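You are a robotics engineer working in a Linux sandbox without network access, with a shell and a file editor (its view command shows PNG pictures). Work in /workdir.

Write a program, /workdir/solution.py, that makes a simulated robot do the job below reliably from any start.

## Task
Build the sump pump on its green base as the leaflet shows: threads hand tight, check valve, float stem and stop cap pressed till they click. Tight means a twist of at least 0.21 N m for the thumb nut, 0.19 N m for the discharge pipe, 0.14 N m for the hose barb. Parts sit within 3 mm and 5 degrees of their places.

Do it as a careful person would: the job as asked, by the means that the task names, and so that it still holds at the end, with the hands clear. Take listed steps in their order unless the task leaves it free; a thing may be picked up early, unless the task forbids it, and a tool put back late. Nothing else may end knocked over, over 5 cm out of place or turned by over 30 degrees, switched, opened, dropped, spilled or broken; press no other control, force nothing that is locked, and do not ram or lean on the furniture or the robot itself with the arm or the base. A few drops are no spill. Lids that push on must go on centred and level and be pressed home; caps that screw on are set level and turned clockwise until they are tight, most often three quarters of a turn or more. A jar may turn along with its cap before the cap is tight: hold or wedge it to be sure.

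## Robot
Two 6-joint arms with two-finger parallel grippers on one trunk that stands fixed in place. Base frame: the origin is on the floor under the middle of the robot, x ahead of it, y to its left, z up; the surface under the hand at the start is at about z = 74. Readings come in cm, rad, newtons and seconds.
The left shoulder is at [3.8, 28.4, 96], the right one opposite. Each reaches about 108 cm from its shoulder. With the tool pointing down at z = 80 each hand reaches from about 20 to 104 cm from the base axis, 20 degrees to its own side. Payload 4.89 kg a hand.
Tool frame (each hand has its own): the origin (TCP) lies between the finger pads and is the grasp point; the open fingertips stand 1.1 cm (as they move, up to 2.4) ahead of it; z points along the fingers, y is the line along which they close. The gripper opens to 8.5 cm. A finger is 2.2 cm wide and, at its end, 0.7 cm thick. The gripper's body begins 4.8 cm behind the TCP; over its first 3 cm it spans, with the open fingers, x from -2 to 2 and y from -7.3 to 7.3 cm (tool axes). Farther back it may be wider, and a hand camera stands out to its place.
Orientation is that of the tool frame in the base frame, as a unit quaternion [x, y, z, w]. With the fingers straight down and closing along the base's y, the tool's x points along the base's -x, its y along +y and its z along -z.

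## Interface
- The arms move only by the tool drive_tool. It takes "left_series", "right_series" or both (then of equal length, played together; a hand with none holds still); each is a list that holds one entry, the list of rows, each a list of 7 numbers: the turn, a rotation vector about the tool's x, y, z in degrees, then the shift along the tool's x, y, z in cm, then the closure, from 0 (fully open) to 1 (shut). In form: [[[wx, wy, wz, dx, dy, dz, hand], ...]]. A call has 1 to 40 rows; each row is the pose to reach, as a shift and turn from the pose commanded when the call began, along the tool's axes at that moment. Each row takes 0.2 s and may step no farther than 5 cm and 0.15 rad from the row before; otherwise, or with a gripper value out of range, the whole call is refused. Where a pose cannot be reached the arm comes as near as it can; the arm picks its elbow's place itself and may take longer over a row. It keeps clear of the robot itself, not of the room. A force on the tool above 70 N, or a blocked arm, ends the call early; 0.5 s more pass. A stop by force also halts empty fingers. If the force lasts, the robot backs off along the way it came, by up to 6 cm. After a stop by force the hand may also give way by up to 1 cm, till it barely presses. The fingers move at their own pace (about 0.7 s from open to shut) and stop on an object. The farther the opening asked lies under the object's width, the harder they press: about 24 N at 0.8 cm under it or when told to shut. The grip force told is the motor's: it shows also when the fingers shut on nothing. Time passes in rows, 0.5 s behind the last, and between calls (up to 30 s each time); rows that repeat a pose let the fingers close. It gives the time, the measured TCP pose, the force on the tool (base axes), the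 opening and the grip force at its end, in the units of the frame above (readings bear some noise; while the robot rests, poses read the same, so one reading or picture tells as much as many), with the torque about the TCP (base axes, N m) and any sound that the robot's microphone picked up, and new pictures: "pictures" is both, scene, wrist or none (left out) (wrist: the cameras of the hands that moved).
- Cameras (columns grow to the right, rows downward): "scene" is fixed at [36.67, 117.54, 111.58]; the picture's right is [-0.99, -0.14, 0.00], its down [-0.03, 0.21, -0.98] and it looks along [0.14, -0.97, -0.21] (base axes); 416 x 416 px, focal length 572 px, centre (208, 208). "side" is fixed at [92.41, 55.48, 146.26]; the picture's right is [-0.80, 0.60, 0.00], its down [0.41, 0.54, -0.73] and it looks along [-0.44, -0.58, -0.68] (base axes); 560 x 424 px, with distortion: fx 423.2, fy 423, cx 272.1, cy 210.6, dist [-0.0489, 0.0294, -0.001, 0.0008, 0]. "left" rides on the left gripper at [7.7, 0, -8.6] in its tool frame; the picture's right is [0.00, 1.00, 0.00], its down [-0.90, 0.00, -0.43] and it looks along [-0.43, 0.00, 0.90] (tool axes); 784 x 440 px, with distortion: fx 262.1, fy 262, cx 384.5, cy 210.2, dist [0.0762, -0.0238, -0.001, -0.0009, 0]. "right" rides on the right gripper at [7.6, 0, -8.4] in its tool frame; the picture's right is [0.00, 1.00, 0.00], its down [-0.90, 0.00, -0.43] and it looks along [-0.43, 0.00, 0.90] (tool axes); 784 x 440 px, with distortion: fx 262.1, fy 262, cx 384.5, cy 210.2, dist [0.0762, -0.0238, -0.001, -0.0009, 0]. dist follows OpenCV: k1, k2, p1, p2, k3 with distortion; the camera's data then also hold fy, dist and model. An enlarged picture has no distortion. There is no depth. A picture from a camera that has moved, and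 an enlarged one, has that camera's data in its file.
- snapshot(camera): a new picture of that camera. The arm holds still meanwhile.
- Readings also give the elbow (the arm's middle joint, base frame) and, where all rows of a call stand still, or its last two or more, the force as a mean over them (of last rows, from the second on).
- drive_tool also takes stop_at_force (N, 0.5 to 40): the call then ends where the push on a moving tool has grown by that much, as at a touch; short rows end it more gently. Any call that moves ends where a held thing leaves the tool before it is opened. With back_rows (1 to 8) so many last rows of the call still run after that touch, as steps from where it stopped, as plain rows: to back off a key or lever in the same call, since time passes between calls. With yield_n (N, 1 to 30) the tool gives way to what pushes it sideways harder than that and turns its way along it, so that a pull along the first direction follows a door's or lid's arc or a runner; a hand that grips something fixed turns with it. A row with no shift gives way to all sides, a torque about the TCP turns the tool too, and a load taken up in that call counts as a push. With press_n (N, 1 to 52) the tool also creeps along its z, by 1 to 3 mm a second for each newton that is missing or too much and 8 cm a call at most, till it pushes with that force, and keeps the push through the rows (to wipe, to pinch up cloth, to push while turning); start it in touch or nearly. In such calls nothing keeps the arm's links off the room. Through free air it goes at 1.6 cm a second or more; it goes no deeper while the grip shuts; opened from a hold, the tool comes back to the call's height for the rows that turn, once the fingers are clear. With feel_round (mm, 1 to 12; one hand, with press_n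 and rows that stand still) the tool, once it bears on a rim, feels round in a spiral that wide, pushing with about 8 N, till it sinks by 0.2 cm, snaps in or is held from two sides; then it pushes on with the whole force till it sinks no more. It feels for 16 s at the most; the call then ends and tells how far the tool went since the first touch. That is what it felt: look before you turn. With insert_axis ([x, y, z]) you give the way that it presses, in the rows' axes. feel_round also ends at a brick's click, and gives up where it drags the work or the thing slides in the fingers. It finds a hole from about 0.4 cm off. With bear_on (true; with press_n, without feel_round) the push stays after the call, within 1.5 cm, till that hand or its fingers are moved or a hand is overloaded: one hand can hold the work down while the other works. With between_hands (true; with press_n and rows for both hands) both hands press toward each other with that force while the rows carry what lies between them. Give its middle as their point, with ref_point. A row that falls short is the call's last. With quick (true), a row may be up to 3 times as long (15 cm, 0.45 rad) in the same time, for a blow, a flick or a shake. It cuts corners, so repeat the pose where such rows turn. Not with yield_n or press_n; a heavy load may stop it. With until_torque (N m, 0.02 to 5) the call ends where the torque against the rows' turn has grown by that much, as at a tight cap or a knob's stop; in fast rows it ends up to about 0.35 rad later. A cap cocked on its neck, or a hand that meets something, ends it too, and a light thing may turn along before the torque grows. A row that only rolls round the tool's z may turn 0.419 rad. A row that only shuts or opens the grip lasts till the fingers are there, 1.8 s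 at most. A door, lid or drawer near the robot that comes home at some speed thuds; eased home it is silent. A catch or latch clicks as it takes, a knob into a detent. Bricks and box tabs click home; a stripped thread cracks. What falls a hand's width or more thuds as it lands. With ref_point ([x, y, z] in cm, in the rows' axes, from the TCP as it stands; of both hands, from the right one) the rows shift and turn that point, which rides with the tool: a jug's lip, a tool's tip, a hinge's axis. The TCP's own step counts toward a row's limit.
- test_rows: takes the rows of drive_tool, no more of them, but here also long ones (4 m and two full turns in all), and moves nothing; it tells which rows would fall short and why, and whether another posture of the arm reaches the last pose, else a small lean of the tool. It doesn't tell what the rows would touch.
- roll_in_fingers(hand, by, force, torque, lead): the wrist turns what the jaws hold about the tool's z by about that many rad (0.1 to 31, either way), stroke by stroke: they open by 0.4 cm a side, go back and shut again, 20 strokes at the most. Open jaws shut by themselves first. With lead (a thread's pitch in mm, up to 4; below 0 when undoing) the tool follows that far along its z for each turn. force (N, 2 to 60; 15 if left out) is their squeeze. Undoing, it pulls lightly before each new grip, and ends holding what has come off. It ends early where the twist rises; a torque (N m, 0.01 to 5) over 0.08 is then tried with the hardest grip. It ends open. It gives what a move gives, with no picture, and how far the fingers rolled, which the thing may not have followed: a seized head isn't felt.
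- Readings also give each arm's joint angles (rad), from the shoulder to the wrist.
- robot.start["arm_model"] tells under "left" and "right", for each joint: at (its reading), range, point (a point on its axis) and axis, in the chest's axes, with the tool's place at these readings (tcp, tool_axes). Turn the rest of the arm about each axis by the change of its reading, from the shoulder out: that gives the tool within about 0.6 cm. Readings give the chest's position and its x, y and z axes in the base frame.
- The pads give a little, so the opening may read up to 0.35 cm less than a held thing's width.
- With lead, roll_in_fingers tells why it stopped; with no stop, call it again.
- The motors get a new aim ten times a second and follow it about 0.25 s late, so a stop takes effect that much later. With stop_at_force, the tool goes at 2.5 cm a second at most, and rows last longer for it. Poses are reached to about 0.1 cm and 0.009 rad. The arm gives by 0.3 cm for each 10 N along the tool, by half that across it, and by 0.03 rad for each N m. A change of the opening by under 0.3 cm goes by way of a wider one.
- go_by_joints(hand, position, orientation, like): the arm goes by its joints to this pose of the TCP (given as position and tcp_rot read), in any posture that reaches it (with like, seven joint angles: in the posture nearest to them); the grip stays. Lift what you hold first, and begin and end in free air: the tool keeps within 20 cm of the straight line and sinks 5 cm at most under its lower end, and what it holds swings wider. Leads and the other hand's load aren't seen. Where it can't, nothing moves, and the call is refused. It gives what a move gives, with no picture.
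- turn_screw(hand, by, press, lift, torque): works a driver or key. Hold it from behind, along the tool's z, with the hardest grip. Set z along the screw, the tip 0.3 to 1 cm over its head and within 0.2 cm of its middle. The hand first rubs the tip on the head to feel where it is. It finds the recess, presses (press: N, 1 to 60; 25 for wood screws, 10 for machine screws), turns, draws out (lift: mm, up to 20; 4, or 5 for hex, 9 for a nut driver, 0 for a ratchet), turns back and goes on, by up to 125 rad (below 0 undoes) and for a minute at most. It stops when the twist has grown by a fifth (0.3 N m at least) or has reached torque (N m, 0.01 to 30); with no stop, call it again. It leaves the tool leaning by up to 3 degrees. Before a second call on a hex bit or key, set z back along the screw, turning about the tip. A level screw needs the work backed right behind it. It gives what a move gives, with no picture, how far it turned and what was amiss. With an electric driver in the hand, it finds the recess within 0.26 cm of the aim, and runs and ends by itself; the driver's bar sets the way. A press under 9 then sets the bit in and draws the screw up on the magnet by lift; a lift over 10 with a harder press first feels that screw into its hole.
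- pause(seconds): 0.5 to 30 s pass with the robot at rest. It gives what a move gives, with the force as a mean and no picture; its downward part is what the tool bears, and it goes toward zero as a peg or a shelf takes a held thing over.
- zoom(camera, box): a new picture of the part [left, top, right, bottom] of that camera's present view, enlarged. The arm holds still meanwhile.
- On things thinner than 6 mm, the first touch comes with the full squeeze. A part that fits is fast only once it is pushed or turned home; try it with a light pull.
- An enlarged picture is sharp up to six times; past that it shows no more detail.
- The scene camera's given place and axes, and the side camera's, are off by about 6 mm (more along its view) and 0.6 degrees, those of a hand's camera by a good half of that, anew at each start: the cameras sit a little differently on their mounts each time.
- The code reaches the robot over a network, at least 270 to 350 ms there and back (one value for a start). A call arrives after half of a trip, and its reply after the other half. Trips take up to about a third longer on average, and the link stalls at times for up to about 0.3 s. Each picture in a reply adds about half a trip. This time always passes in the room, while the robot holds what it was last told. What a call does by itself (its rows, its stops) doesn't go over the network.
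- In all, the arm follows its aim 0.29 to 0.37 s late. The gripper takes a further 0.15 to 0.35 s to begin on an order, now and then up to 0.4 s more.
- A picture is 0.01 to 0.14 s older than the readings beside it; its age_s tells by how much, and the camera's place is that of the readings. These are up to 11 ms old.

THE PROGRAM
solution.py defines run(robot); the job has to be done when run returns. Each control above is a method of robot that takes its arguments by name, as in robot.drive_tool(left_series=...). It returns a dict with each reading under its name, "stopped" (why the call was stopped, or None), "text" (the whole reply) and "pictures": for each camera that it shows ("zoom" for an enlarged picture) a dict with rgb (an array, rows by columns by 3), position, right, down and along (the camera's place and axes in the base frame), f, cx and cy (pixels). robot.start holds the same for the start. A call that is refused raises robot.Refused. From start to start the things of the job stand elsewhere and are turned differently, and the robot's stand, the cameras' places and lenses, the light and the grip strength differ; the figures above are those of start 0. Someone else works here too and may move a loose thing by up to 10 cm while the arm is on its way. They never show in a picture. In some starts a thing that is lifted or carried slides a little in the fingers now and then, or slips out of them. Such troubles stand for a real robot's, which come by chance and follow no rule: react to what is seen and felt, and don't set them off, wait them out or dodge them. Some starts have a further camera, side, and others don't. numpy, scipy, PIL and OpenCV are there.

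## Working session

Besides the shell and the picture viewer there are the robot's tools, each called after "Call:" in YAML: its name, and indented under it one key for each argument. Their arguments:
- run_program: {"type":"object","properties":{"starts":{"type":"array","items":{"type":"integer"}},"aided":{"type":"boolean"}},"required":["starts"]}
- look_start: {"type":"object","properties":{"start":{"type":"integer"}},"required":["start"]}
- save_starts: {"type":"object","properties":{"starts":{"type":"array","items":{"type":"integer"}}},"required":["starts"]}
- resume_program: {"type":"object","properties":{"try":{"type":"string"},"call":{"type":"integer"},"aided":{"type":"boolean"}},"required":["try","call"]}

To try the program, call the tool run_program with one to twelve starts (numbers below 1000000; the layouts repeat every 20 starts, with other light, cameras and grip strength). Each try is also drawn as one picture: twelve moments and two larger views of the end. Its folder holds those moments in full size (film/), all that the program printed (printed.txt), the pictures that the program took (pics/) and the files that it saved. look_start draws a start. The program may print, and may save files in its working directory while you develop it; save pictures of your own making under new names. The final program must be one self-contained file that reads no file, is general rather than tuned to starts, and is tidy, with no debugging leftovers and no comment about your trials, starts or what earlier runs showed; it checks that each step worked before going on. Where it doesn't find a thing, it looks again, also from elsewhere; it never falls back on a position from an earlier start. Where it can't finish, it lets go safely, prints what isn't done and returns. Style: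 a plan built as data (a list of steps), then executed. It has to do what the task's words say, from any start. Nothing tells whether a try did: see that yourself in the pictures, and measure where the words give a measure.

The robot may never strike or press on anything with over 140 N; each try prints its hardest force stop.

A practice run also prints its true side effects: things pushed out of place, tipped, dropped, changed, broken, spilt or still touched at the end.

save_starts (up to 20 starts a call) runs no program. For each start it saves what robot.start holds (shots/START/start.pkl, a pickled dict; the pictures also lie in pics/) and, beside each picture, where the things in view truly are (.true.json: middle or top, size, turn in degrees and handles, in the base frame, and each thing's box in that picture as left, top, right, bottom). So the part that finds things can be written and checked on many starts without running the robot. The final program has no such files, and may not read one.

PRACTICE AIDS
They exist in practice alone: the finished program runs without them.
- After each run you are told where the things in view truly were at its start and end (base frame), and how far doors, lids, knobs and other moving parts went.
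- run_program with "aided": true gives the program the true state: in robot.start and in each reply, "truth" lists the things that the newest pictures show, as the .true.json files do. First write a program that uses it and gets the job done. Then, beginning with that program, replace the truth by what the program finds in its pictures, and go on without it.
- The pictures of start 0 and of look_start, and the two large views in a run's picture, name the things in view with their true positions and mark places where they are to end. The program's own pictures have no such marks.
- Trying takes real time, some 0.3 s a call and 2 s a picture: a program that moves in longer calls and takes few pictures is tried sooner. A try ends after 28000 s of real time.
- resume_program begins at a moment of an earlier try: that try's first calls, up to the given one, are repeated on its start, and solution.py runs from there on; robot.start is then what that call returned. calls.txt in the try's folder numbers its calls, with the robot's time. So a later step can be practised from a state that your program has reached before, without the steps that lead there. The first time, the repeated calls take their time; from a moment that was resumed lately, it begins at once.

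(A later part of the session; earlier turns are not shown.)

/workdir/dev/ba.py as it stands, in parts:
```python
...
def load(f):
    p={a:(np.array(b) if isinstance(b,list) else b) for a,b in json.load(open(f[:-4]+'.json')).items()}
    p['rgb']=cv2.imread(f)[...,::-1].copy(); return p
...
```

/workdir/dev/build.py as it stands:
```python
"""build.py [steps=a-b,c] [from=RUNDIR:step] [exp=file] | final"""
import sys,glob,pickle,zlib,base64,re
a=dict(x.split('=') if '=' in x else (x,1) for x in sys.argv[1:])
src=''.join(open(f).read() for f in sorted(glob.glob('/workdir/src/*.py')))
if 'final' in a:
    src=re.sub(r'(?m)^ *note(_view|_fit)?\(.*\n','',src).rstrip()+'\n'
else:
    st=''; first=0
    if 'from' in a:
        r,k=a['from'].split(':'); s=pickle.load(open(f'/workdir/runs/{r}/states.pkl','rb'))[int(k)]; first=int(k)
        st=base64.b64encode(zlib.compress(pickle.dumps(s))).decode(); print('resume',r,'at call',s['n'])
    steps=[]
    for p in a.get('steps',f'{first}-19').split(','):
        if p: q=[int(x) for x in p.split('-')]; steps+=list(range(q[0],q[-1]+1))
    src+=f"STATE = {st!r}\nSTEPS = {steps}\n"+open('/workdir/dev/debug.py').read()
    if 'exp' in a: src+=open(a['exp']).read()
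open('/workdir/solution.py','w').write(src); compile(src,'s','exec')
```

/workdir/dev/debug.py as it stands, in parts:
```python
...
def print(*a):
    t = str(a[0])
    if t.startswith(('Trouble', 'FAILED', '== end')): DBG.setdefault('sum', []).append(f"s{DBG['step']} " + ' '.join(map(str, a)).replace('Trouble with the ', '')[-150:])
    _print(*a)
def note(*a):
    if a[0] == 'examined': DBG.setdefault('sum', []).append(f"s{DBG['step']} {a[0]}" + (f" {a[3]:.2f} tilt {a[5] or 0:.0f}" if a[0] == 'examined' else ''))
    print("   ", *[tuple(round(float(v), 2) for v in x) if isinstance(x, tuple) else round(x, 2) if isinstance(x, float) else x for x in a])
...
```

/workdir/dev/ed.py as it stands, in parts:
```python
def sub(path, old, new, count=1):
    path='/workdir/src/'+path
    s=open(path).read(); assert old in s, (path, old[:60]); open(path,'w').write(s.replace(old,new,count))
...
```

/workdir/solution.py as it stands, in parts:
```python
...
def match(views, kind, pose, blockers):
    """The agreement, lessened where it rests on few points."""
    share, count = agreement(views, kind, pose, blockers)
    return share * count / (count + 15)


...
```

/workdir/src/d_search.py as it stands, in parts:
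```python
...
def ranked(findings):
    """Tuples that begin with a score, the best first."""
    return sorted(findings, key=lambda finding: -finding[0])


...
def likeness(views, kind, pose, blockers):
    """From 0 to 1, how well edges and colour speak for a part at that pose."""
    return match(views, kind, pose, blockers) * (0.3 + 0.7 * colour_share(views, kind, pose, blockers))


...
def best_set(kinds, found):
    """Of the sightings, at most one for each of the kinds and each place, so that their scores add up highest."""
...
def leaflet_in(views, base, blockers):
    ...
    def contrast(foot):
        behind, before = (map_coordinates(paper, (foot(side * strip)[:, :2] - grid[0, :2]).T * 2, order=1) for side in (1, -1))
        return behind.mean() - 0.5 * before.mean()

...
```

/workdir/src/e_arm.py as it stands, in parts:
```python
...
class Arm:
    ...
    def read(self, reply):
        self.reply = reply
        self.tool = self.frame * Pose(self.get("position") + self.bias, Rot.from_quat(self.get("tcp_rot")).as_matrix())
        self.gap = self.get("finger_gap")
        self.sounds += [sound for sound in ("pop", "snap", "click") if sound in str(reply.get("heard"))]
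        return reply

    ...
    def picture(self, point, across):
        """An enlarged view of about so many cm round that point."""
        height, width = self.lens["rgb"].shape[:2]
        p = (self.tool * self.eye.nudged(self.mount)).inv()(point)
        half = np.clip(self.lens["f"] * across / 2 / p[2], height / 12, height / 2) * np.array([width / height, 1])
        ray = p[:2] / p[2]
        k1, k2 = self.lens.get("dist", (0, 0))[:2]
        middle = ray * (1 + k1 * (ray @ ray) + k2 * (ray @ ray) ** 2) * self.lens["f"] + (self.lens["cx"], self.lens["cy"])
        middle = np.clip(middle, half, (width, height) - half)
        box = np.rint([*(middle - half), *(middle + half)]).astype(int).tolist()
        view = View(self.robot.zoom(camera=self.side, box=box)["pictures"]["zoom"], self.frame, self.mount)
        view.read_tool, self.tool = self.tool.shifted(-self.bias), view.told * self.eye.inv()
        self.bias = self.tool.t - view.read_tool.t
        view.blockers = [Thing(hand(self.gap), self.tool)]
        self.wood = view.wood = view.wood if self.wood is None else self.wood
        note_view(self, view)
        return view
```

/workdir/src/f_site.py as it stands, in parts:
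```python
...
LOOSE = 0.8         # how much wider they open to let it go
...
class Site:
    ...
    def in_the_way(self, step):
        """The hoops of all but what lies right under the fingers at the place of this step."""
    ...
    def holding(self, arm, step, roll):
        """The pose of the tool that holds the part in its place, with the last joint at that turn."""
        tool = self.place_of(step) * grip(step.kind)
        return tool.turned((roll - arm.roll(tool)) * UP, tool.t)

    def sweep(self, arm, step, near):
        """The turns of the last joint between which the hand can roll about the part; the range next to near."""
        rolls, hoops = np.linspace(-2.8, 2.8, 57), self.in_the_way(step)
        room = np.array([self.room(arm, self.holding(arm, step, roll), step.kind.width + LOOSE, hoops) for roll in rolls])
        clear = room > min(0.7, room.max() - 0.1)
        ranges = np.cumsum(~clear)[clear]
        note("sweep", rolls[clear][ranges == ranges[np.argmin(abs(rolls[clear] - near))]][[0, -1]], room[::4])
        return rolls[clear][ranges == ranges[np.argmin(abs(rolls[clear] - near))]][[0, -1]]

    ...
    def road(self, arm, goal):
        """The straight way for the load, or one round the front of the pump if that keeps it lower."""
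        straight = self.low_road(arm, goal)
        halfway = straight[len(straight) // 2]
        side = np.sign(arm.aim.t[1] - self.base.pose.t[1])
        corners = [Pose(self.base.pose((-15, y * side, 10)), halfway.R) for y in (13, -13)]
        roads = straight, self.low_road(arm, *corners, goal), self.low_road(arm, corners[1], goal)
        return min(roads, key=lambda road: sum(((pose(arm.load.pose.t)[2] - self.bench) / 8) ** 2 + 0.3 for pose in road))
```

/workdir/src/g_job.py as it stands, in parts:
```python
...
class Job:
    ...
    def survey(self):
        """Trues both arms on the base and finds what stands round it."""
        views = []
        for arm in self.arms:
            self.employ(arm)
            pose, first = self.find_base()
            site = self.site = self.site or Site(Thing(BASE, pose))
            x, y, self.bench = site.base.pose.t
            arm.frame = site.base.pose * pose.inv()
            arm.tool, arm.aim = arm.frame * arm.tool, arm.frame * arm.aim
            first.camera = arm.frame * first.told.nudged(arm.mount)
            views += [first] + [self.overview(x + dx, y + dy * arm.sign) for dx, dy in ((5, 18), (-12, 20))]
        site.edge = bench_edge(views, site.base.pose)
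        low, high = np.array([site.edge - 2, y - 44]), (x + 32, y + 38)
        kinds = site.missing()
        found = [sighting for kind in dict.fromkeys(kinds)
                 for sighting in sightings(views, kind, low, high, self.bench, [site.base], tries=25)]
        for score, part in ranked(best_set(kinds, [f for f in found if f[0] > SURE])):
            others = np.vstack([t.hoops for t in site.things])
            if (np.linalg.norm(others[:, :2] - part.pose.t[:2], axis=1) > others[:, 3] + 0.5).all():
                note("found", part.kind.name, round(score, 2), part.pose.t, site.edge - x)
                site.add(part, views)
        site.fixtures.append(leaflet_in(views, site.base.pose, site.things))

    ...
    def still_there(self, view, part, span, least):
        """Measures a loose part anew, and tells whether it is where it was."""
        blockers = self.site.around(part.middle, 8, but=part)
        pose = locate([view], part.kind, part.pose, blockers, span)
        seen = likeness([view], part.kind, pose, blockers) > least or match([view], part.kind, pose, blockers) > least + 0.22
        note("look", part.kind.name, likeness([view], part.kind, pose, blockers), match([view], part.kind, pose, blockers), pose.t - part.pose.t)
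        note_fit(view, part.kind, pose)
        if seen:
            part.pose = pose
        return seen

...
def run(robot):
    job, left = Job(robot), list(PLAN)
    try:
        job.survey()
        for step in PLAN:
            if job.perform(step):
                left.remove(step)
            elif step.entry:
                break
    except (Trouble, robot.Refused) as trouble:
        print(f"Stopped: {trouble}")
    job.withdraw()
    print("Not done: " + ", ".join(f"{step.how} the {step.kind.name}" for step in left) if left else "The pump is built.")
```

```bash
cd /workdir && sed -n 110,122p src/g_job.py && cat dev/ed.py && cat > /tmp/e.py <<'EOF'
exec(open('dev/ed.py').read())
sub('d_search.py','''        behind, before = (map_coordinates(paper, (foot(side * strip)[:, :2] - grid[0, :2]).T * 2, order=1) for side in (1, -1))
''','''        cells = ((foot(side * strip)[:, :2] - grid[0, :2]).T * 2 for side in (1, -1))
        behind, before = (map_coordinates(paper, at, order=1) for at in cells)
''')
s=open('src/d_search.py').read().replace('trials','guesses'); open('src/d_search.py','w').write(s)
sub('e_arm.py','''        middle = ray * (1 + k1 * (ray @ ray) + k2 * (ray @ ray) ** 2) * self.lens["f"] + (self.lens["cx"], self.lens["cy"])
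        middle = np.clip(middle, half, (width, height) - half)
''','''        bent = ray * (1 + k1 * (ray @ ray) + k2 * (ray @ ray) ** 2)
        middle = np.clip(bent * self.lens["f"] + (self.lens["cx"], self.lens["cy"]), half, (width, height) - half)
''')
sub('f_site.py','''        rolls, hoops = np.linspace(-2.8, 2.8, 57), self.in_the_way(step)
        room = np.array([self.room(arm, self.holding(arm, step, roll), step.kind.width + LOOSE, hoops) for roll in rolls])
''','''        rolls, hoops, gap = np.linspace(-2.8, 2.8, 57), self.in_the_way(step), step.kind.width + LOOSE
        room = np.array([self.room(arm, self.holding(arm, step, roll), gap, hoops) for roll in rolls])
''')
sub('f_site.py','''        return min(roads, key=lambda road: sum(((pose(arm.load.pose.t)[2] - self.bench) / 8) ** 2 + 0.3 for pose in road))
''','''        heights = [np.array([pose(arm.load.pose.t)[2] for pose in road]) - self.bench for road in roads]
        return roads[np.argmin([((height / 8) ** 2 + 0.3).sum() for height in heights])]
''')
sub('g_job.py','''        seen = likeness([view], part.kind, pose, blockers) > least or match([view], part.kind, pose, blockers) > least + 0.22
''','''        seen = (likeness([view], part.kind, pose, blockers) > least
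                or match([view], part.kind, pose, blockers) > least + 0.22)
''')
sub('g_job.py','''    print("Not done: " + ", ".join(f"{step.how} the {step.kind.name}" for step in left) if left else "The pump is built.")
''','''    if left:
        print("Not done: " + ", ".join(f"{step.how} the {step.kind.name}" for step in left))
    else:
        print("The pump is built.")
''')
sub('g_job.py','for score, part in ranked(best_set(kinds','for _, part in ranked(best_set(kinds')
sub('g_job.py','note("found", part.kind.name, round(score, 2),','note("found", part.kind.name, round(_, 2),')
EOF
python3 /tmp/e.py && python3 dev/build.py final && python3 dev/lint.py; grep -n "guesses" solution.py
```

```text
            views += [first] + [self.overview(x + dx, y + dy * arm.sign) for dx, dy in ((5, 18), (-12, 20))]
        site.edge = bench_edge(views, site.base.pose)
        low, high = np.array([site.edge - 2, y - 44]), (x + 32, y + 38)
        kinds = site.missing()
        found = [sighting for kind in dict.fromkeys(kinds)
                 for sighting in sightings(views, kind, low, high, self.bench, [site.base], tries=25)]
        for score, part in ranked(best_set(kinds, [f for f in found if f[0] > SURE])):
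            others = np.vstack([t.hoops for t in site.things])
            if (np.linalg.norm(others[:, :2] - part.pose.t[:2], axis=1) > others[:, 3] + 0.5).all():
                note("found", part.kind.name, round(score, 2), part.pose.t, site.edge - x)
                site.add(part, views)
        site.fixtures.append(leaflet_in(views, site.base.pose, site.things))

def sub(path, old, new, count=1):
    path='/workdir/src/'+path
    s=open(path).read(); assert old in s, (path, old[:60]); open(path,'w').write(s.replace(old,new,count))
def between(path, a, b, new):
    path='/workdir/src/'+path
    s=open(path).read(); i=s.index(a); j=s.index(b,i+1) if b else len(s); open(path,'w').write(s[:i]+new+s[j:])
word 1147 """Takes note of a loose part that the views show, and of the block if it is the stem that stands in it."""
unused def run
unused local edges {'eye'}
undefined top x
1911 lines
614:    foot, top, guesses = bench + kind.rests_at, kind.rings[0][1] * UP, []
620:        guesses += [(rims[tuple(cell)], place, view) for cell, place in zip(cells[shown], places[shown])]
621:    found, tried, guesses = [], [], ranked(guesses)
622:    for strength, place, view in guesses:
624:                len(tried) >= 5 or strength < 0.45 * guesses[0][0]):
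696:        guesses = poses + rng.normal(0, spread, poses.shape) * ways * np.where([1, 1, 1, 0, 0, 0], 1, turning / 3)
698:            guesses[:, :3] = poses[:, :3] + (poses[np.argmax(merits), :3] - poses[:, :3]) * ways[:, :3]
699:        moved = points @ Rot.from_euler("ZYZ", guesses[:, 3:]).inv().as_matrix() + guesses[:, None, :3]
701:                  - (np.linalg.norm(guesses[:, :3] - spot, axis=1) - 3 - max(kind.radius, kind.height / 2)).clip(0))
702:        poses[scores > merits], merits = guesses[scores > merits], np.maximum(scores, merits)
```

Call:
run_program:
  starts: [70,71,72,73,74,75,76,77,78,79,80,81]

```text
start 70: the program ran to its end; ended at 1298 s after 567 calls; force stops 0; side effects: none; picture: runs/029_start70/film.png
truly, at the start (base frame, cm): thrust bush middle [58.4, 16.4, 74.4], turned 60.0 degrees; impeller middle [45.7, 14.8, 78.2], turned 176.0 degrees; inlet plate middle [57.1, 26.9, 75.3], turned -96.0 degrees; intake screen middle [44.1, 27.0, 75.4], turned -96.0 degrees; seal plate middle [72.7, 22.3, 75.4], turned -99.0 degrees; shaft seal middle [69.6, -15.9, 74.6], turned 142.0 degrees; pump motor middle [48.9, -12.8, 79.0], turned -91.0 degrees; pump yoke middle [39.9, 0.6, 74.5], turned -4.0 degrees; float spacer middle [60.9, -19.9, 75.5], turned 38.0 degrees; float middle [45.0, -26.1, 76.5], turned 20.0 degrees; thumb nut middle [49.7, 3.7, 74.7], turned -121.0 degrees; thumb nut middle [75.6, -15.5, 74.7], turned 168.0 degrees; discharge pipe middle [58.7, -30.2, 78.2], turned -159.0 degrees; check valve middle [75.1, -5.3, 77.0], turned -161.0 degrees; hose barb middle [49.4, -3.6, 76.5], turned -16.0 degrees; float stem middle [70.8, -26.8, 82.3], turned -90.0 degrees
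truly, at the end (base frame, cm): thrust bush middle [62.4, 0.5, 75.8], turned 60.0 degrees; impeller middle [62.5, 0.5, 80.4], turned 162.0 degrees; inlet plate middle [62.5, 0.5, 78.8], turned -125.0 degrees; intake screen middle [62.5, 0.5, 80.2], turned -155.0 degrees; seal plate middle [62.5, 0.4, 82.3], turned -129.0 degrees; shaft seal middle [62.5, 0.4, 82.9], turned 165.0 degrees; pump motor middle [62.5, 0.4, 87.3], turned -91.0 degrees; pump yoke middle [62.5, 0.5, 90.3], turned -90.0 degrees; float spacer middle [62.5, 10.3, 78.9], turned 78.0 degrees; float middle [62.5, 10.2, 82.9], turned 50.0 degrees; thumb nut middle [56.5, 0.5, 91.5], turned -13.0 degrees; thumb nut middle [68.5, 0.5, 91.5], turned 73.0 degrees; discharge pipe middle [62.5, -9.3, 81.7], turned -123.0 degrees; check valve middle [62.5, -9.3, 86.9], turned -161.0 degrees; hose barb middle [62.5, -9.3, 91.2], turned -22.0 degrees; float stem middle [62.5, 10.3, 82.9], turned -59.0 degrees
The pump is built.

start 71: the program ran to its end; ended at 1108 s after 492 calls; force stops 0; side effects: none; picture: runs/029_start71/film.png
truly, at the start (base frame, cm): thrust bush middle [71.8, 1.6, 74.4], turned -67.0 degrees; impeller middle [36.4, 14.5, 78.2], turned -97.0 degrees; inlet plate middle [52.8, 27.1, 75.3], turned -97.0 degrees; intake screen middle [38.1, 27.0, 75.4], turned -74.0 degrees; seal plate middle [66.7, 21.1, 75.4], turned 175.0 degrees; shaft seal middle [46.5, 13.8, 74.6], turned 80.0 degrees; pump motor middle [36.2, -14.4, 79.0], turned -93.0 degrees; pump yoke middle [37.8, 1.0, 74.5], turned 3.0 degrees; float spacer middle [46.1, -27.3, 75.5], turned -165.0 degrees; float middle [34.1, -24.5, 76.5], turned -177.0 degrees; thumb nut middle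 [44.8, -12.6, 74.7], turned 153.0 degrees; thumb nut middle [50.4, -18.4, 74.7], turned -73.0 degrees; discharge pipe middle [53.2, -32.2, 78.2], turned -67.0 degrees; check valve middle [57.6, -21.2, 77.0], turned 163.0 degrees; hose barb middle [69.8, -6.0, 76.5], turned 82.0 degrees; float stem middle [72.0, -19.8, 82.3], turned -86.0 degrees
truly, at the end (base frame, cm): thrust bush middle [57.5, 0.5, 75.8], turned -67.0 degrees; impeller middle [57.5, 0.5, 80.4], turned -109.0 degrees; inlet plate middle [57.5, 0.6, 78.8], turned -126.0 degrees; intake screen middle [57.5, 0.6, 80.2], turned -12.0 degrees; seal plate middle [57.5, 0.6, 82.3], turned 145.0 degrees; shaft seal middle [57.5, 0.5, 82.9], turned 60.0 degrees; pump motor middle [57.5, 0.5, 87.3], turned -91.0 degrees; pump yoke middle [57.5, 0.6, 90.3], turned -90.0 degrees; float spacer middle [57.6, 10.3, 78.9], turned -119.0 degrees; float middle [57.5, 10.2, 82.9], turned -146.0 degrees; thumb nut middle [51.5, 0.5, 91.5], turned -156.0 degrees; thumb nut middle [63.5, 0.5, 91.5], turned -143.0 degrees; discharge pipe middle [57.5, -9.3, 81.7], turned -36.0 degrees; check valve middle [57.5, -9.3, 86.9], turned 177.0 degrees; hose barb middle [57.5, -9.3, 91.2], turned 81.0 degrees; float stem middle [57.5, 10.3, 82.9], turned -56.0 degrees
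The pump is built.

start 72: the program ran to its end; ended at 1212 s after 521 calls; force stops 0; side effects: none; picture: runs/029_start72/film.png
truly, at the start (base frame, cm): thrust bush middle [60.9, 16.5, 74.4], turned -60.0 degrees; impeller middle [45.4, 16.3, 78.2], turned 86.0 degrees; inlet plate middle [61.4, 26.2, 75.3], turned -98.0 degrees; intake screen middle [48.0, 26.5, 75.4], turned -87.0 degrees; seal plate middle [76.6, 29.9, 75.4], turned 60.0 degrees; shaft seal middle [52.2, 13.8, 74.6], turned 167.0 degrees; pump motor middle [52.1, -17.4, 79.0], turned -29.0 degrees; pump yoke middle [45.8, 1.2, 74.5], turned 8.0 degrees; float spacer middle [80.0, -8.5, 75.5], turned -147.0 degrees; float middle [53.0, -28.0, 76.5], turned 3.0 degrees; thumb nut middle [53.5, 6.7, 74.7], turned 135.0 degrees; thumb nut middle [54.0, -3.0, 74.7], turned -81.0 degrees; discharge pipe middle [70.0, -23.2, 78.2], turned -117.0 degrees; check valve middle [63.0, -22.5, 77.0], turned -173.0 degrees; hose barb middle [43.1, -30.8, 76.5], turned 14.0 degrees; float stem middle [78.6, -23.2, 82.3], turned -67.0 degrees
truly, at the end (base frame, cm): thrust bush middle [67.5, 0.5, 75.8], turned -30.0 degrees; impeller middle [67.5, 0.5, 80.4], turned 72.0 degrees; inlet plate middle [67.4, 0.5, 78.8], turned -128.0 degrees; intake screen middle [67.4, 0.5, 80.2], turned -131.0 degrees; seal plate middle [67.4, 0.5, 82.3], turned 45.0 degrees; shaft seal middle [67.4, 0.6, 82.9], turned 154.0 degrees; pump motor middle [67.4, 0.5, 87.3], turned -89.0 degrees; pump yoke middle [67.4, 0.6, 90.3], turned -90.0 degrees; float spacer middle [67.5, 10.3, 78.9], turned -174.0 degrees; float middle [67.6, 10.3, 82.9], turned 33.0 degrees; thumb nut middle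 [73.5, 0.5, 91.5], turned -54.0 degrees; thumb nut middle [61.5, 0.5, 91.5], turned -93.0 degrees; discharge pipe middle [67.5, -9.3, 81.7], turned -117.0 degrees; check valve middle [67.5, -9.3, 86.9], turned -158.0 degrees; hose barb middle [67.5, -9.3, 91.2], turned 48.0 degrees; float stem middle [67.5, 10.3, 82.9], turned -37.0 degrees
The pump is built.

start 73: the program ran to its end; ended at 1346 s after 585 calls; force stops 0; side effects: none; picture: runs/029_start73/film.png
truly, at the start (base frame, cm): thrust bush middle [49.6, 5.6, 74.4], turned 27.0 degrees; impeller middle [41.2, 10.6, 78.2], turned -81.0 degrees; inlet plate middle [57.5, 21.0, 75.3], turned -90.0 degrees; intake screen middle [42.8, 21.2, 75.4], turned 8.0 degrees; seal plate middle [71.0, 19.6, 75.4], turned -94.0 degrees; shaft seal middle [77.1, -16.7, 74.6], turned 74.0 degrees; pump motor middle [42.9, -19.7, 79.0], turned 8.0 degrees; pump yoke middle [40.7, -5.7, 74.5], turned 0.0 degrees; float spacer middle [71.2, -24.5, 75.5], turned 161.0 degrees; float middle [39.0, -30.4, 76.5], turned -35.0 degrees; thumb nut middle [51.1, -15.6, 74.7], turned 89.0 degrees; thumb nut middle [47.4, -3.7, 74.7], turned -62.0 degrees; discharge pipe middle [56.9, -24.9, 78.2], turned -175.0 degrees; check valve middle [51.4, -33.6, 77.0], turned -68.0 degrees; hose barb middle [64.9, -24.1, 76.5], turned 63.0 degrees; float stem middle [69.6, -32.6, 82.3], turned -86.0 degrees
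truly, at the end (base frame, cm): thrust bush middle [62.5, -4.5, 75.8], turned 5.0 degrees; impeller middle [62.5, -4.5, 80.4], turned -100.0 degrees; inlet plate middle [62.5, -4.5, 78.8], turned -120.0 degrees; intake screen middle [62.4, -4.5, 80.2], turned -38.0 degrees; seal plate middle [62.4, -4.5, 82.3], turned -122.0 degrees; shaft seal middle [62.5, -4.5, 82.9], turned 96.0 degrees; pump motor middle [62.4, -4.5, 87.3], turned -90.0 degrees; pump yoke middle [62.4, -4.4, 90.3], turned -90.0 degrees; float spacer middle [62.5, 5.3, 78.9], turned 173.0 degrees; float middle [62.5, 5.3, 82.9], turned -6.0 degrees; thumb nut middle [68.5, -4.5, 91.5], turned -130.0 degrees; thumb nut middle [56.5, -4.5, 91.5], turned -47.0 degrees; discharge pipe middle [62.4, -14.3, 81.7], turned -174.0 degrees; check valve middle [62.5, -14.3, 86.9], turned -38.0 degrees; hose barb middle [62.5, -14.3, 91.2], turned 78.0 degrees; float stem middle [62.5, 5.3, 82.9], turned -40.0 degrees
Trouble with the seal plate: the seal plate slipped out of the fingers
Trouble with the pump motor: the pump motor slipped out of the fingers
Trouble with the thumb nut: the thumb nut slipped out of the fingers
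The pump is built.

start 74: the program ran to its end; ended at 1151 s after 503 calls; force stops 0; side effects: none; picture: runs/029_start74/film.png
truly, at the start (base frame, cm): thrust bush middle [49.6, 2.1, 74.4], turned -45.0 degrees; impeller middle [43.7, 13.7, 78.2], turned -81.0 degrees; inlet plate middle [56.1, 27.9, 75.3], turned -89.0 degrees; intake screen middle [42.1, 25.8, 75.4], turned -95.0 degrees; seal plate middle [71.1, 26.2, 75.4], turned -71.0 degrees; shaft seal middle [56.8, 19.4, 74.6], turned 137.0 degrees; pump motor middle [46.8, -19.0, 79.0], turned -70.0 degrees; pump yoke middle [41.6, -1.3, 74.5], turned -1.0 degrees; float spacer middle [83.2, -17.7, 75.5], turned 50.0 degrees; float middle [35.8, -27.0, 76.5], turned 20.0 degrees; thumb nut middle [66.9, -16.1, 74.7], turned -162.0 degrees; thumb nut middle [74.3, 6.0, 74.7], turned 171.0 degrees; discharge pipe middle [56.7, -16.8, 78.2], turned 79.0 degrees; check valve middle [53.9, -29.2, 77.0], turned -125.0 degrees; hose barb middle [75.1, -10.3, 76.5], turned -11.0 degrees; float stem middle [64.1, -28.3, 82.3], turned -93.0 degrees
truly, at the end (base frame, cm): thrust bush middle [62.5, 0.5, 75.8], turned -30.0 degrees; impeller middle [62.6, 0.5, 80.4], turned -96.0 degrees; inlet plate middle [62.5, 0.5, 78.8], turned -103.0 degrees; intake screen middle [62.6, 0.6, 80.2], turned -139.0 degrees; seal plate middle [62.5, 0.5, 82.3], turned -101.0 degrees; shaft seal middle [62.5, 0.5, 82.9], turned 114.0 degrees; pump motor middle [62.5, 0.6, 87.3], turned -90.0 degrees; pump yoke middle [62.5, 0.5, 90.3], turned -90.0 degrees; float spacer middle [62.6, 10.3, 78.9], turned 73.0 degrees; float middle [62.6, 10.3, 82.9], turned 49.0 degrees; thumb nut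 middle [68.5, 0.5, 91.5], turned 170.0 degrees; thumb nut middle [56.5, 0.5, 91.5], turned -6.0 degrees; discharge pipe middle [62.5, -9.3, 81.7], turned 95.0 degrees; check valve middle [62.5, -9.3, 86.9], turned -96.0 degrees; hose barb middle [62.5, -9.2, 91.3], turned 3.0 degrees; float stem middle [62.5, 10.3, 82.9], turned -63.0 degrees
The pump is built.

start 75: the program ran to its end; ended at 1422 s after 609 calls; force stops 0; side effects: none; picture: runs/029_start75/film.png
truly, at the start (base frame, cm): thrust bush middle [70.0, 6.3, 74.4], turned 170.0 degrees; impeller middle [42.6, 10.1, 78.2], turned -73.0 degrees; inlet plate middle [51.3, 22.1, 75.3], turned -84.0 degrees; intake screen middle [38.3, 21.8, 75.4], turned 163.0 degrees; seal plate middle [65.2, 18.8, 75.4], turned -92.0 degrees; shaft seal middle [50.3, 12.5, 74.6], turned -48.0 degrees; pump motor middle [38.5, -19.9, 79.0], turned -87.0 degrees; pump yoke middle [38.5, -3.6, 74.5], turned 6.0 degrees; float spacer middle [47.8, -34.0, 75.5], turned -69.0 degrees; float middle [36.0, -29.9, 76.5], turned -77.0 degrees; thumb nut middle [46.2, -1.2, 74.7], turned 138.0 degrees; thumb nut middle [49.0, -21.9, 74.7], turned -11.0 degrees; discharge pipe middle [70.8, -20.0, 78.2], turned 16.0 degrees; check valve middle [57.2, -23.2, 77.0], turned 149.0 degrees; hose barb middle [70.0, -8.8, 76.5], turned 27.0 degrees; float stem middle [65.4, -28.6, 82.3], turned -92.0 degrees
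truly, at the end (base frame, cm): thrust bush middle [57.5, -4.6, 75.8], turned 170.0 degrees; impeller middle [57.5, -4.5, 80.4], turned -88.0 degrees; inlet plate middle [57.4, -4.5, 78.8], turned -114.0 degrees; intake screen middle [57.5, -4.5, 80.2], turned -136.0 degrees; seal plate middle [57.5, -4.5, 82.3], turned -113.0 degrees; shaft seal middle [57.5, -4.5, 82.9], turned -60.0 degrees; pump motor middle [57.5, -4.4, 87.3], turned -90.0 degrees; pump yoke middle [57.6, -4.4, 90.3], turned 90.0 degrees; float spacer middle [57.5, 5.3, 78.9], turned -9.0 degrees; float middle [57.5, 5.2, 82.9], turned -33.0 degrees; thumb nut middle [51.5, -4.5, 91.5], turned -12.0 degrees; thumb nut middle [63.5, -4.5, 91.5], turned 168.0 degrees; discharge pipe middle [57.5, -14.3, 81.7], turned 31.0 degrees; check valve middle [57.5, -14.3, 86.9], turned 134.0 degrees; hose barb middle [57.4, -14.3, 91.2], turned 25.0 degrees; float stem middle [57.5, 5.3, 82.9], turned -61.0 degrees
Trouble with the seal plate: the seal plate was not where it had been
Trouble with the pump yoke: the pump yoke slipped out of the fingers
The pump is built.

start 76: the program ran to its end; ended at 1244 s after 519 calls; force stops 0; side effects: none; picture: runs/029_start76/film.png
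truly, at the start (base frame, cm): thrust bush middle [61.0, 28.8, 74.4], turned -40.0 degrees; impeller middle [39.7, 23.8, 78.2], turned 170.0 degrees; inlet plate middle [59.6, 37.9, 75.3], turned -89.0 degrees; intake screen middle [42.8, 36.9, 75.4], turned -88.0 degrees; seal plate middle [71.7, 29.6, 75.4], turned -90.0 degrees; shaft seal middle [37.1, -4.5, 74.6], turned 72.0 degrees; pump motor middle [49.0, -6.9, 79.0], turned -89.0 degrees; pump yoke middle [42.0, 10.5, 74.5], turned 0.0 degrees; float spacer middle [74.1, 0.3, 75.5], turned -90.0 degrees; float middle [44.2, -16.5, 76.5], turned 163.0 degrees; thumb nut middle [49.6, 11.9, 74.7], turned -93.0 degrees; thumb nut middle [58.7, -4.7, 74.7], turned -25.0 degrees; discharge pipe middle [51.1, 23.6, 78.2], turned -75.0 degrees; check valve middle [53.1, -18.1, 77.0], turned -33.0 degrees; hose barb middle [75.2, -8.5, 76.5], turned -35.0 degrees; float stem middle [65.0, -13.3, 82.3], turned -71.0 degrees
truly, at the end (base frame, cm): thrust bush middle [62.5, 10.5, 75.8], turned -23.0 degrees; impeller middle [62.5, 10.5, 80.4], turned 157.0 degrees; inlet plate middle [62.5, 10.5, 78.8], turned -104.0 degrees; intake screen middle [62.5, 10.5, 80.2], turned -149.0 degrees; seal plate middle [62.4, 10.5, 82.3], turned -120.0 degrees; shaft seal middle [62.5, 10.5, 82.9], turned 93.0 degrees; pump motor middle [62.4, 10.6, 87.3], turned -90.0 degrees; pump yoke middle [62.5, 10.6, 90.3], turned 90.0 degrees; float spacer middle [62.5, 20.3, 78.9], turned -74.0 degrees; float middle [62.5, 20.2, 82.9], turned -165.0 degrees; thumb nut middle [56.5, 10.5, 91.6], turned 143.0 degrees; thumb nut middle [68.5, 10.5, 91.5], turned -121.0 degrees; discharge pipe middle [62.5, 0.7, 81.7], turned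 -105.0 degrees; check valve middle [62.5, 0.7, 86.9], turned -19.0 degrees; hose barb middle [62.5, 0.7, 91.2], turned -21.0 degrees; float stem middle [62.5, 20.3, 82.9], turned -40.0 degrees
The pump is built.

start 77: the program ran to its end; ended at 1326 s after 563 calls; force stops 0; side effects: none; picture: runs/029_start77/film.png
truly, at the start (base frame, cm): thrust bush middle [53.0, 12.0, 74.4], turned 18.0 degrees; impeller middle [40.7, 8.6, 78.2], turned 76.0 degrees; inlet plate middle [52.8, 21.4, 75.3], turned -91.0 degrees; intake screen middle [39.0, 21.8, 75.4], turned -100.0 degrees; seal plate middle [66.1, 19.4, 75.4], turned -99.0 degrees; shaft seal middle [44.6, -8.7, 74.6], turned -4.0 degrees; pump motor middle [35.5, -20.9, 79.0], turned 9.0 degrees; pump yoke middle [37.8, -5.1, 74.5], turned 1.0 degrees; float spacer middle [71.8, -2.6, 75.5], turned 157.0 degrees; float middle [38.5, -31.3, 76.5], turned -52.0 degrees; thumb nut middle [67.2, -20.4, 74.7], turned -51.0 degrees; thumb nut middle [43.7, -19.6, 74.7], turned 105.0 degrees; discharge pipe middle [51.1, -20.3, 78.2], turned -170.0 degrees; check valve middle [77.8, -29.3, 77.0], turned -125.0 degrees; hose barb middle [70.5, -9.0, 76.5], turned -71.0 degrees; float stem middle [61.2, -29.5, 82.3], turned -80.0 degrees
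truly, at the end (base frame, cm): thrust bush middle [57.4, -4.5, 75.8], turned -12.0 degrees; impeller middle [57.5, -4.5, 80.4], turned 61.0 degrees; inlet plate middle [57.5, -4.5, 78.8], turned -121.0 degrees; intake screen middle [57.5, -4.5, 80.2], turned -39.0 degrees; seal plate middle [57.4, -4.5, 82.3], turned -129.0 degrees; shaft seal middle [57.5, -4.5, 82.9], turned -16.0 degrees; pump motor middle [57.4, -4.5, 87.3], turned -89.0 degrees; pump yoke middle [57.5, -4.5, 90.3], turned -90.0 degrees; float spacer middle [57.5, 5.3, 78.9], turned 137.0 degrees; float middle [57.5, 5.4, 82.9], turned -7.0 degrees; thumb nut middle [63.5, -4.5, 91.5], turned -135.0 degrees; thumb nut middle [51.5, -4.5, 91.6], turned 165.0 degrees; discharge pipe middle [57.5, -14.3, 81.7], turned -154.0 degrees; check valve middle [57.5, -14.3, 86.9], turned -112.0 degrees; hose barb middle [57.5, -14.2, 91.3], turned -74.0 degrees; float stem middle [57.4, 5.3, 82.9], turned -50.0 degrees
Trouble with the pump motor: the pump motor slipped out of the fingers
Trouble with the pump yoke: the pump yoke slipped out of the fingers
The pump is built.

start 78: the program ran to its end; ended at 2314 s after 990 calls; force stops 0; side effects: none; picture: runs/029_start78/film.png
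truly, at the start (base frame, cm): thrust bush middle [64.4, 21.3, 74.4], turned 112.0 degrees; impeller middle [55.3, 20.4, 78.2], turned -97.0 degrees; inlet plate middle [69.1, 30.9, 75.3], turned -85.0 degrees; intake screen middle [53.2, 30.7, 75.4], turned -177.0 degrees; seal plate middle [82.8, 29.3, 75.4], turned -74.0 degrees; shaft seal middle [60.5, 8.4, 74.6], turned -3.0 degrees; pump motor middle [52.8, -8.2, 79.0], turned 178.0 degrees; pump yoke middle [51.3, 7.3, 74.5], turned 1.0 degrees; float spacer middle [89.3, 7.9, 75.5], turned 30.0 degrees; float middle [59.4, -27.1, 76.5], turned 151.0 degrees; thumb nut middle [57.7, 1.5, 74.7], turned 0.0 degrees; thumb nut middle [83.4, 14.4, 74.7], turned -96.0 degrees; discharge pipe middle [73.5, -12.3, 78.2], turned 171.0 degrees; check valve middle [52.9, -16.8, 77.0], turned -101.0 degrees; hose barb middle [73.1, -22.0, 76.5], turned -36.0 degrees; float stem middle [85.0, -13.6, 82.3], turned -68.0 degrees
truly, at the end (base frame, cm): thrust bush middle [72.4, 5.5, 75.8], turned 112.0 degrees; impeller middle [72.4, 5.5, 80.5], turned -111.0 degrees; inlet plate middle [72.4, 5.5, 78.8], turned -118.0 degrees; intake screen middle [72.4, 5.5, 80.2], turned 140.0 degrees; seal plate middle [72.3, 5.5, 82.3], turned -101.0 degrees; shaft seal middle [72.4, 5.5, 82.9], turned 17.0 degrees; pump motor middle [72.4, 5.6, 87.3], turned -91.0 degrees; pump yoke middle [72.5, 5.6, 90.3], turned 90.0 degrees; float spacer middle [89.3, 7.9, 75.5], turned 30.0 degrees; float middle [59.4, -27.1, 76.5], turned 151.0 degrees; thumb nut middle [66.5, 5.5, 91.6], turned 45.0 degrees; thumb nut middle [78.5, 5.5, 91.5], turned 97.0 degrees; discharge pipe middle [72.5, -4.3, 81.7], turned -173.0 degrees;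 check valve middle [72.5, -4.3, 86.9], turned -86.0 degrees; hose barb middle [72.5, -4.3, 91.2], turned -21.0 degrees; float stem middle [72.5, 15.3, 82.9], turned 12.0 degrees
Trouble with the float stem: the float stem slipped out of the fingers
Trouble with the float stem: the float stem does not click
Trouble with the float stem: the float stem does not click
Trouble with the float stem: the float stem does not click
Trouble with the float stem: the float stem does not click
Trouble with the float stem: the float stem does not click
Trouble with the float stem: the float stem does not click
Trouble with the float stem: the float stem does not click
Trouble with the float stem: the float stem does not click
Trouble with the float stem: the float stem does not click
Not done: click the float stem, set the float spacer, set the float, click the stop cap

start 79: the program ran to its end; ended at 1175 s after 522 calls; force stops 0; side effects: none; picture: runs/029_start79/film.png
truly, at the start (base frame, cm): thrust bush middle [59.9, 18.3, 74.4], turned 163.0 degrees; impeller middle [47.5, 14.5, 78.2], turned 8.0 degrees; inlet plate middle [62.0, 27.6, 75.3], turned -92.0 degrees; intake screen middle [49.8, 26.5, 75.4], turned 178.0 degrees; seal plate middle [75.6, 24.6, 75.4], turned -102.0 degrees; shaft seal middle [56.3, 8.8, 74.6], turned 51.0 degrees; pump motor middle [50.4, -15.9, 79.0], turned -106.0 degrees; pump yoke middle [46.8, 0.4, 74.5], turned 14.0 degrees; float spacer middle [50.0, -26.9, 75.5], turned -98.0 degrees; float middle [42.4, -27.8, 76.5], turned -128.0 degrees; thumb nut middle [78.9, -0.8, 74.7], turned 144.0 degrees; thumb nut middle [56.8, -3.9, 74.7], turned -161.0 degrees; discharge pipe middle [60.5, -22.7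, 78.2], turned -42.0 degrees; check valve middle [58.9, -29.9, 77.0], turned -109.0 degrees; hose barb middle [75.1, -15.8, 76.5], turned -50.0 degrees; float stem middle [72.1, -25.0, 82.3], turned -128.0 degrees
truly, at the end (base frame, cm): thrust bush middle [67.5, 0.5, 75.8], turned 148.0 degrees; impeller middle [67.5, 0.5, 80.4], turned -7.0 degrees; inlet plate middle [67.5, 0.5, 78.8], turned -137.0 degrees; intake screen middle [67.5, 0.5, 80.2], turned 133.0 degrees; seal plate middle [67.5, 0.5, 82.3], turned -132.0 degrees; shaft seal middle [67.6, 0.5, 82.9], turned 48.0 degrees; pump motor middle [67.5, 0.5, 87.3], turned -92.0 degrees; pump yoke middle [67.6, 0.5, 90.3], turned -90.0 degrees; float spacer middle [67.5, 10.3, 78.9], turned -74.0 degrees; float middle [67.6, 10.3, 82.9], turned -99.0 degrees; thumb nut middle [73.5, 0.5, 91.5], turned 48.0 degrees; thumb nut middle [61.5, 0.5, 91.5], turned -121.0 degrees; discharge pipe middle [67.5, -9.3, 81.7], turned -25.0 degrees; check valve middle [67.5, -9.3, 86.9], turned -81.0 degrees; hose barb middle [67.5, -9.3, 91.2], turned -37.0 degrees; float stem middle [67.5, 10.3, 82.9], turned -97.0 degrees
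The pump is built.

start 80: the program ran to its end; ended at 1252 s after 536 calls; force stops 0; side effects: none; picture: runs/029_start80/film.png
truly, at the start (base frame, cm): thrust bush middle [67.7, 16.4, 74.4], turned -15.0 degrees; impeller middle [49.4, 16.8, 78.2], turned -104.0 degrees; inlet plate middle [63.1, 27.2, 75.3], turned -83.0 degrees; intake screen middle [48.6, 27.2, 75.4], turned -88.0 degrees; seal plate middle [77.2, 20.9, 75.4], turned -3.0 degrees; shaft seal middle [79.6, 5.6, 74.6], turned 17.0 degrees; pump motor middle [49.9, -13.0, 79.0], turned 177.0 degrees; pump yoke middle [46.2, 1.5, 74.5], turned -8.0 degrees; float spacer middle [54.3, -5.4, 75.5], turned -157.0 degrees; float middle [45.0, -26.4, 76.5], turned 81.0 degrees; thumb nut middle [54.6, 4.4, 74.7], turned -58.0 degrees; thumb nut middle [79.2, -0.7, 74.7], turned 118.0 degrees; discharge pipe middle [60.1, -19.5, 78.2], turned -71.0 degrees; check valve middle [53.0, -22.6, 77.0], turned -70.0 degrees; hose barb middle [76.0, -17.6, 76.5], turned 3.0 degrees; float stem middle [73.1, -25.1, 82.3], turned -74.0 degrees
truly, at the end (base frame, cm): thrust bush middle [67.4, 0.5, 75.8], turned -30.0 degrees; impeller middle [67.4, 0.5, 80.4], turned -120.0 degrees; inlet plate middle [67.4, 0.5, 78.8], turned -113.0 degrees; intake screen middle [67.4, 0.5, 80.2], turned -148.0 degrees; seal plate middle [67.4, 0.5, 82.3], turned -31.0 degrees; shaft seal middle [67.4, 0.4, 82.9], turned -32.0 degrees; pump motor middle [67.4, 0.5, 87.3], turned -90.0 degrees; pump yoke middle [67.4, 0.6, 90.3], turned -90.0 degrees; float spacer middle [67.5, 10.3, 78.9], turned -152.0 degrees; float middle [67.4, 10.3, 82.9], turned 112.0 degrees; thumb nut middle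 [61.5, 0.5, 91.5], turned -28.0 degrees; thumb nut middle [73.5, 0.5, 91.5], turned -111.0 degrees; discharge pipe middle [67.4, -9.3, 81.7], turned -57.0 degrees; check valve middle [67.4, -9.3, 86.9], turned -56.0 degrees; hose barb middle [67.5, -9.3, 91.2], turned -88.0 degrees; float stem middle [67.5, 10.3, 82.9], turned -44.0 degrees
The pump is built.

start 81: the program ran to its end; ended at 1251 s after 544 calls; force stops 0; side effects: none; picture: runs/029_start81/film.png
truly, at the start (base frame, cm): thrust bush middle [52.8, 11.1, 74.4], turned -99.0 degrees; impeller middle [43.0, 9.7, 78.2], turned 0.0 degrees; inlet plate middle [58.7, 21.1, 75.3], turned -83.0 degrees; intake screen middle [44.0, 22.2, 75.4], turned -17.0 degrees; seal plate middle [71.9, 14.9, 75.4], turned -90.0 degrees; shaft seal middle [49.4, -7.4, 74.6], turned -64.0 degrees; pump motor middle [41.6, -17.1, 79.0], turned -94.0 degrees; pump yoke middle [40.5, -3.2, 74.5], turned 160.0 degrees; float spacer middle [65.2, -19.3, 75.5], turned 61.0 degrees; float middle [42.7, -27.0, 76.5], turned -84.0 degrees; thumb nut middle [73.5, -1.1, 74.7], turned 3.0 degrees; thumb nut middle [52.3, -33.2, 74.7], turned -81.0 degrees; discharge pipe middle [56.8, -25.5, 78.2], turned -85.0 degrees; check valve middle [50.0, -27.2, 77.0], turned -94.0 degrees; hose barb middle [75.9, -20.7, 76.5], turned 113.0 degrees; float stem middle [64.7, -27.1, 82.3], turned -79.0 degrees
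truly, at the end (base frame, cm): thrust bush middle [62.4, -4.5, 75.8], turned -115.0 degrees; impeller middle [62.4, -4.5, 80.5], turned -14.0 degrees; inlet plate middle [62.4, -4.4, 78.8], turned -113.0 degrees; intake screen middle [62.5, -4.4, 80.2], turned -77.0 degrees; seal plate middle [62.4, -4.4, 82.3], turned -120.0 degrees; shaft seal middle [62.4, -4.4, 82.9], turned 22.0 degrees; pump motor middle [62.4, -4.5, 87.3], turned -92.0 degrees; pump yoke middle [62.4, -4.4, 90.3], turned 90.0 degrees; float spacer middle [62.5, 5.3, 78.9], turned 115.0 degrees; float middle [62.4, 5.2, 82.9], turned -53.0 degrees; thumb nut middle [56.5, -4.5, 91.5], turned 17.0 degrees; thumb nut middle [68.5, -4.5, 91.5], turned -166.0 degrees; discharge pipe middle [62.5, -14.3, 81.7], turned -85.0 degrees; check valve middle [62.5, -14.3, 86.9], turned -50.0 degrees; hose barb middle [62.5, -14.3, 91.2], turned 128.0 degrees; float stem middle [62.5, 5.3, 82.9], turned -49.0 degrees
The pump is built.
```

```bash
cd /workdir && cp solution.py dev/solution_029.py && ls runs/029_start78 && cat runs/029_start78/printed.txt | head -30; wc -l runs/029_start78/calls.txt; grep -n -i "snap\|click\|thud\|left the\|slip" runs/029_start78/calls.txt | head -30; sed -n 1,5p runs/029_start78/calls.txt
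```

```text
calls.txt
film
film.png
pics
printed.txt
solution.py
Trouble with the float stem: the float stem slipped out of the fingers
Trouble with the float stem: the float stem does not click
Trouble with the float stem: the float stem does not click
Trouble with the float stem: the float stem does not click
Trouble with the float stem: the float stem does not click
Trouble with the float stem: the float stem does not click
Trouble with the float stem: the float stem does not click
Trouble with the float stem: the float stem does not click
Trouble with the float stem: the float stem does not click
Trouble with the float stem: the float stem does not click
Not done: click the float stem, set the float spacer, set the float, click the stop cap
990 runs/029_start78/calls.txt
1 2.9 s drive_tool
2 6.9 s drive_tool
3 7.2 s zoom
4 10.1 s drive_tool
5 10.4 s zoom
```

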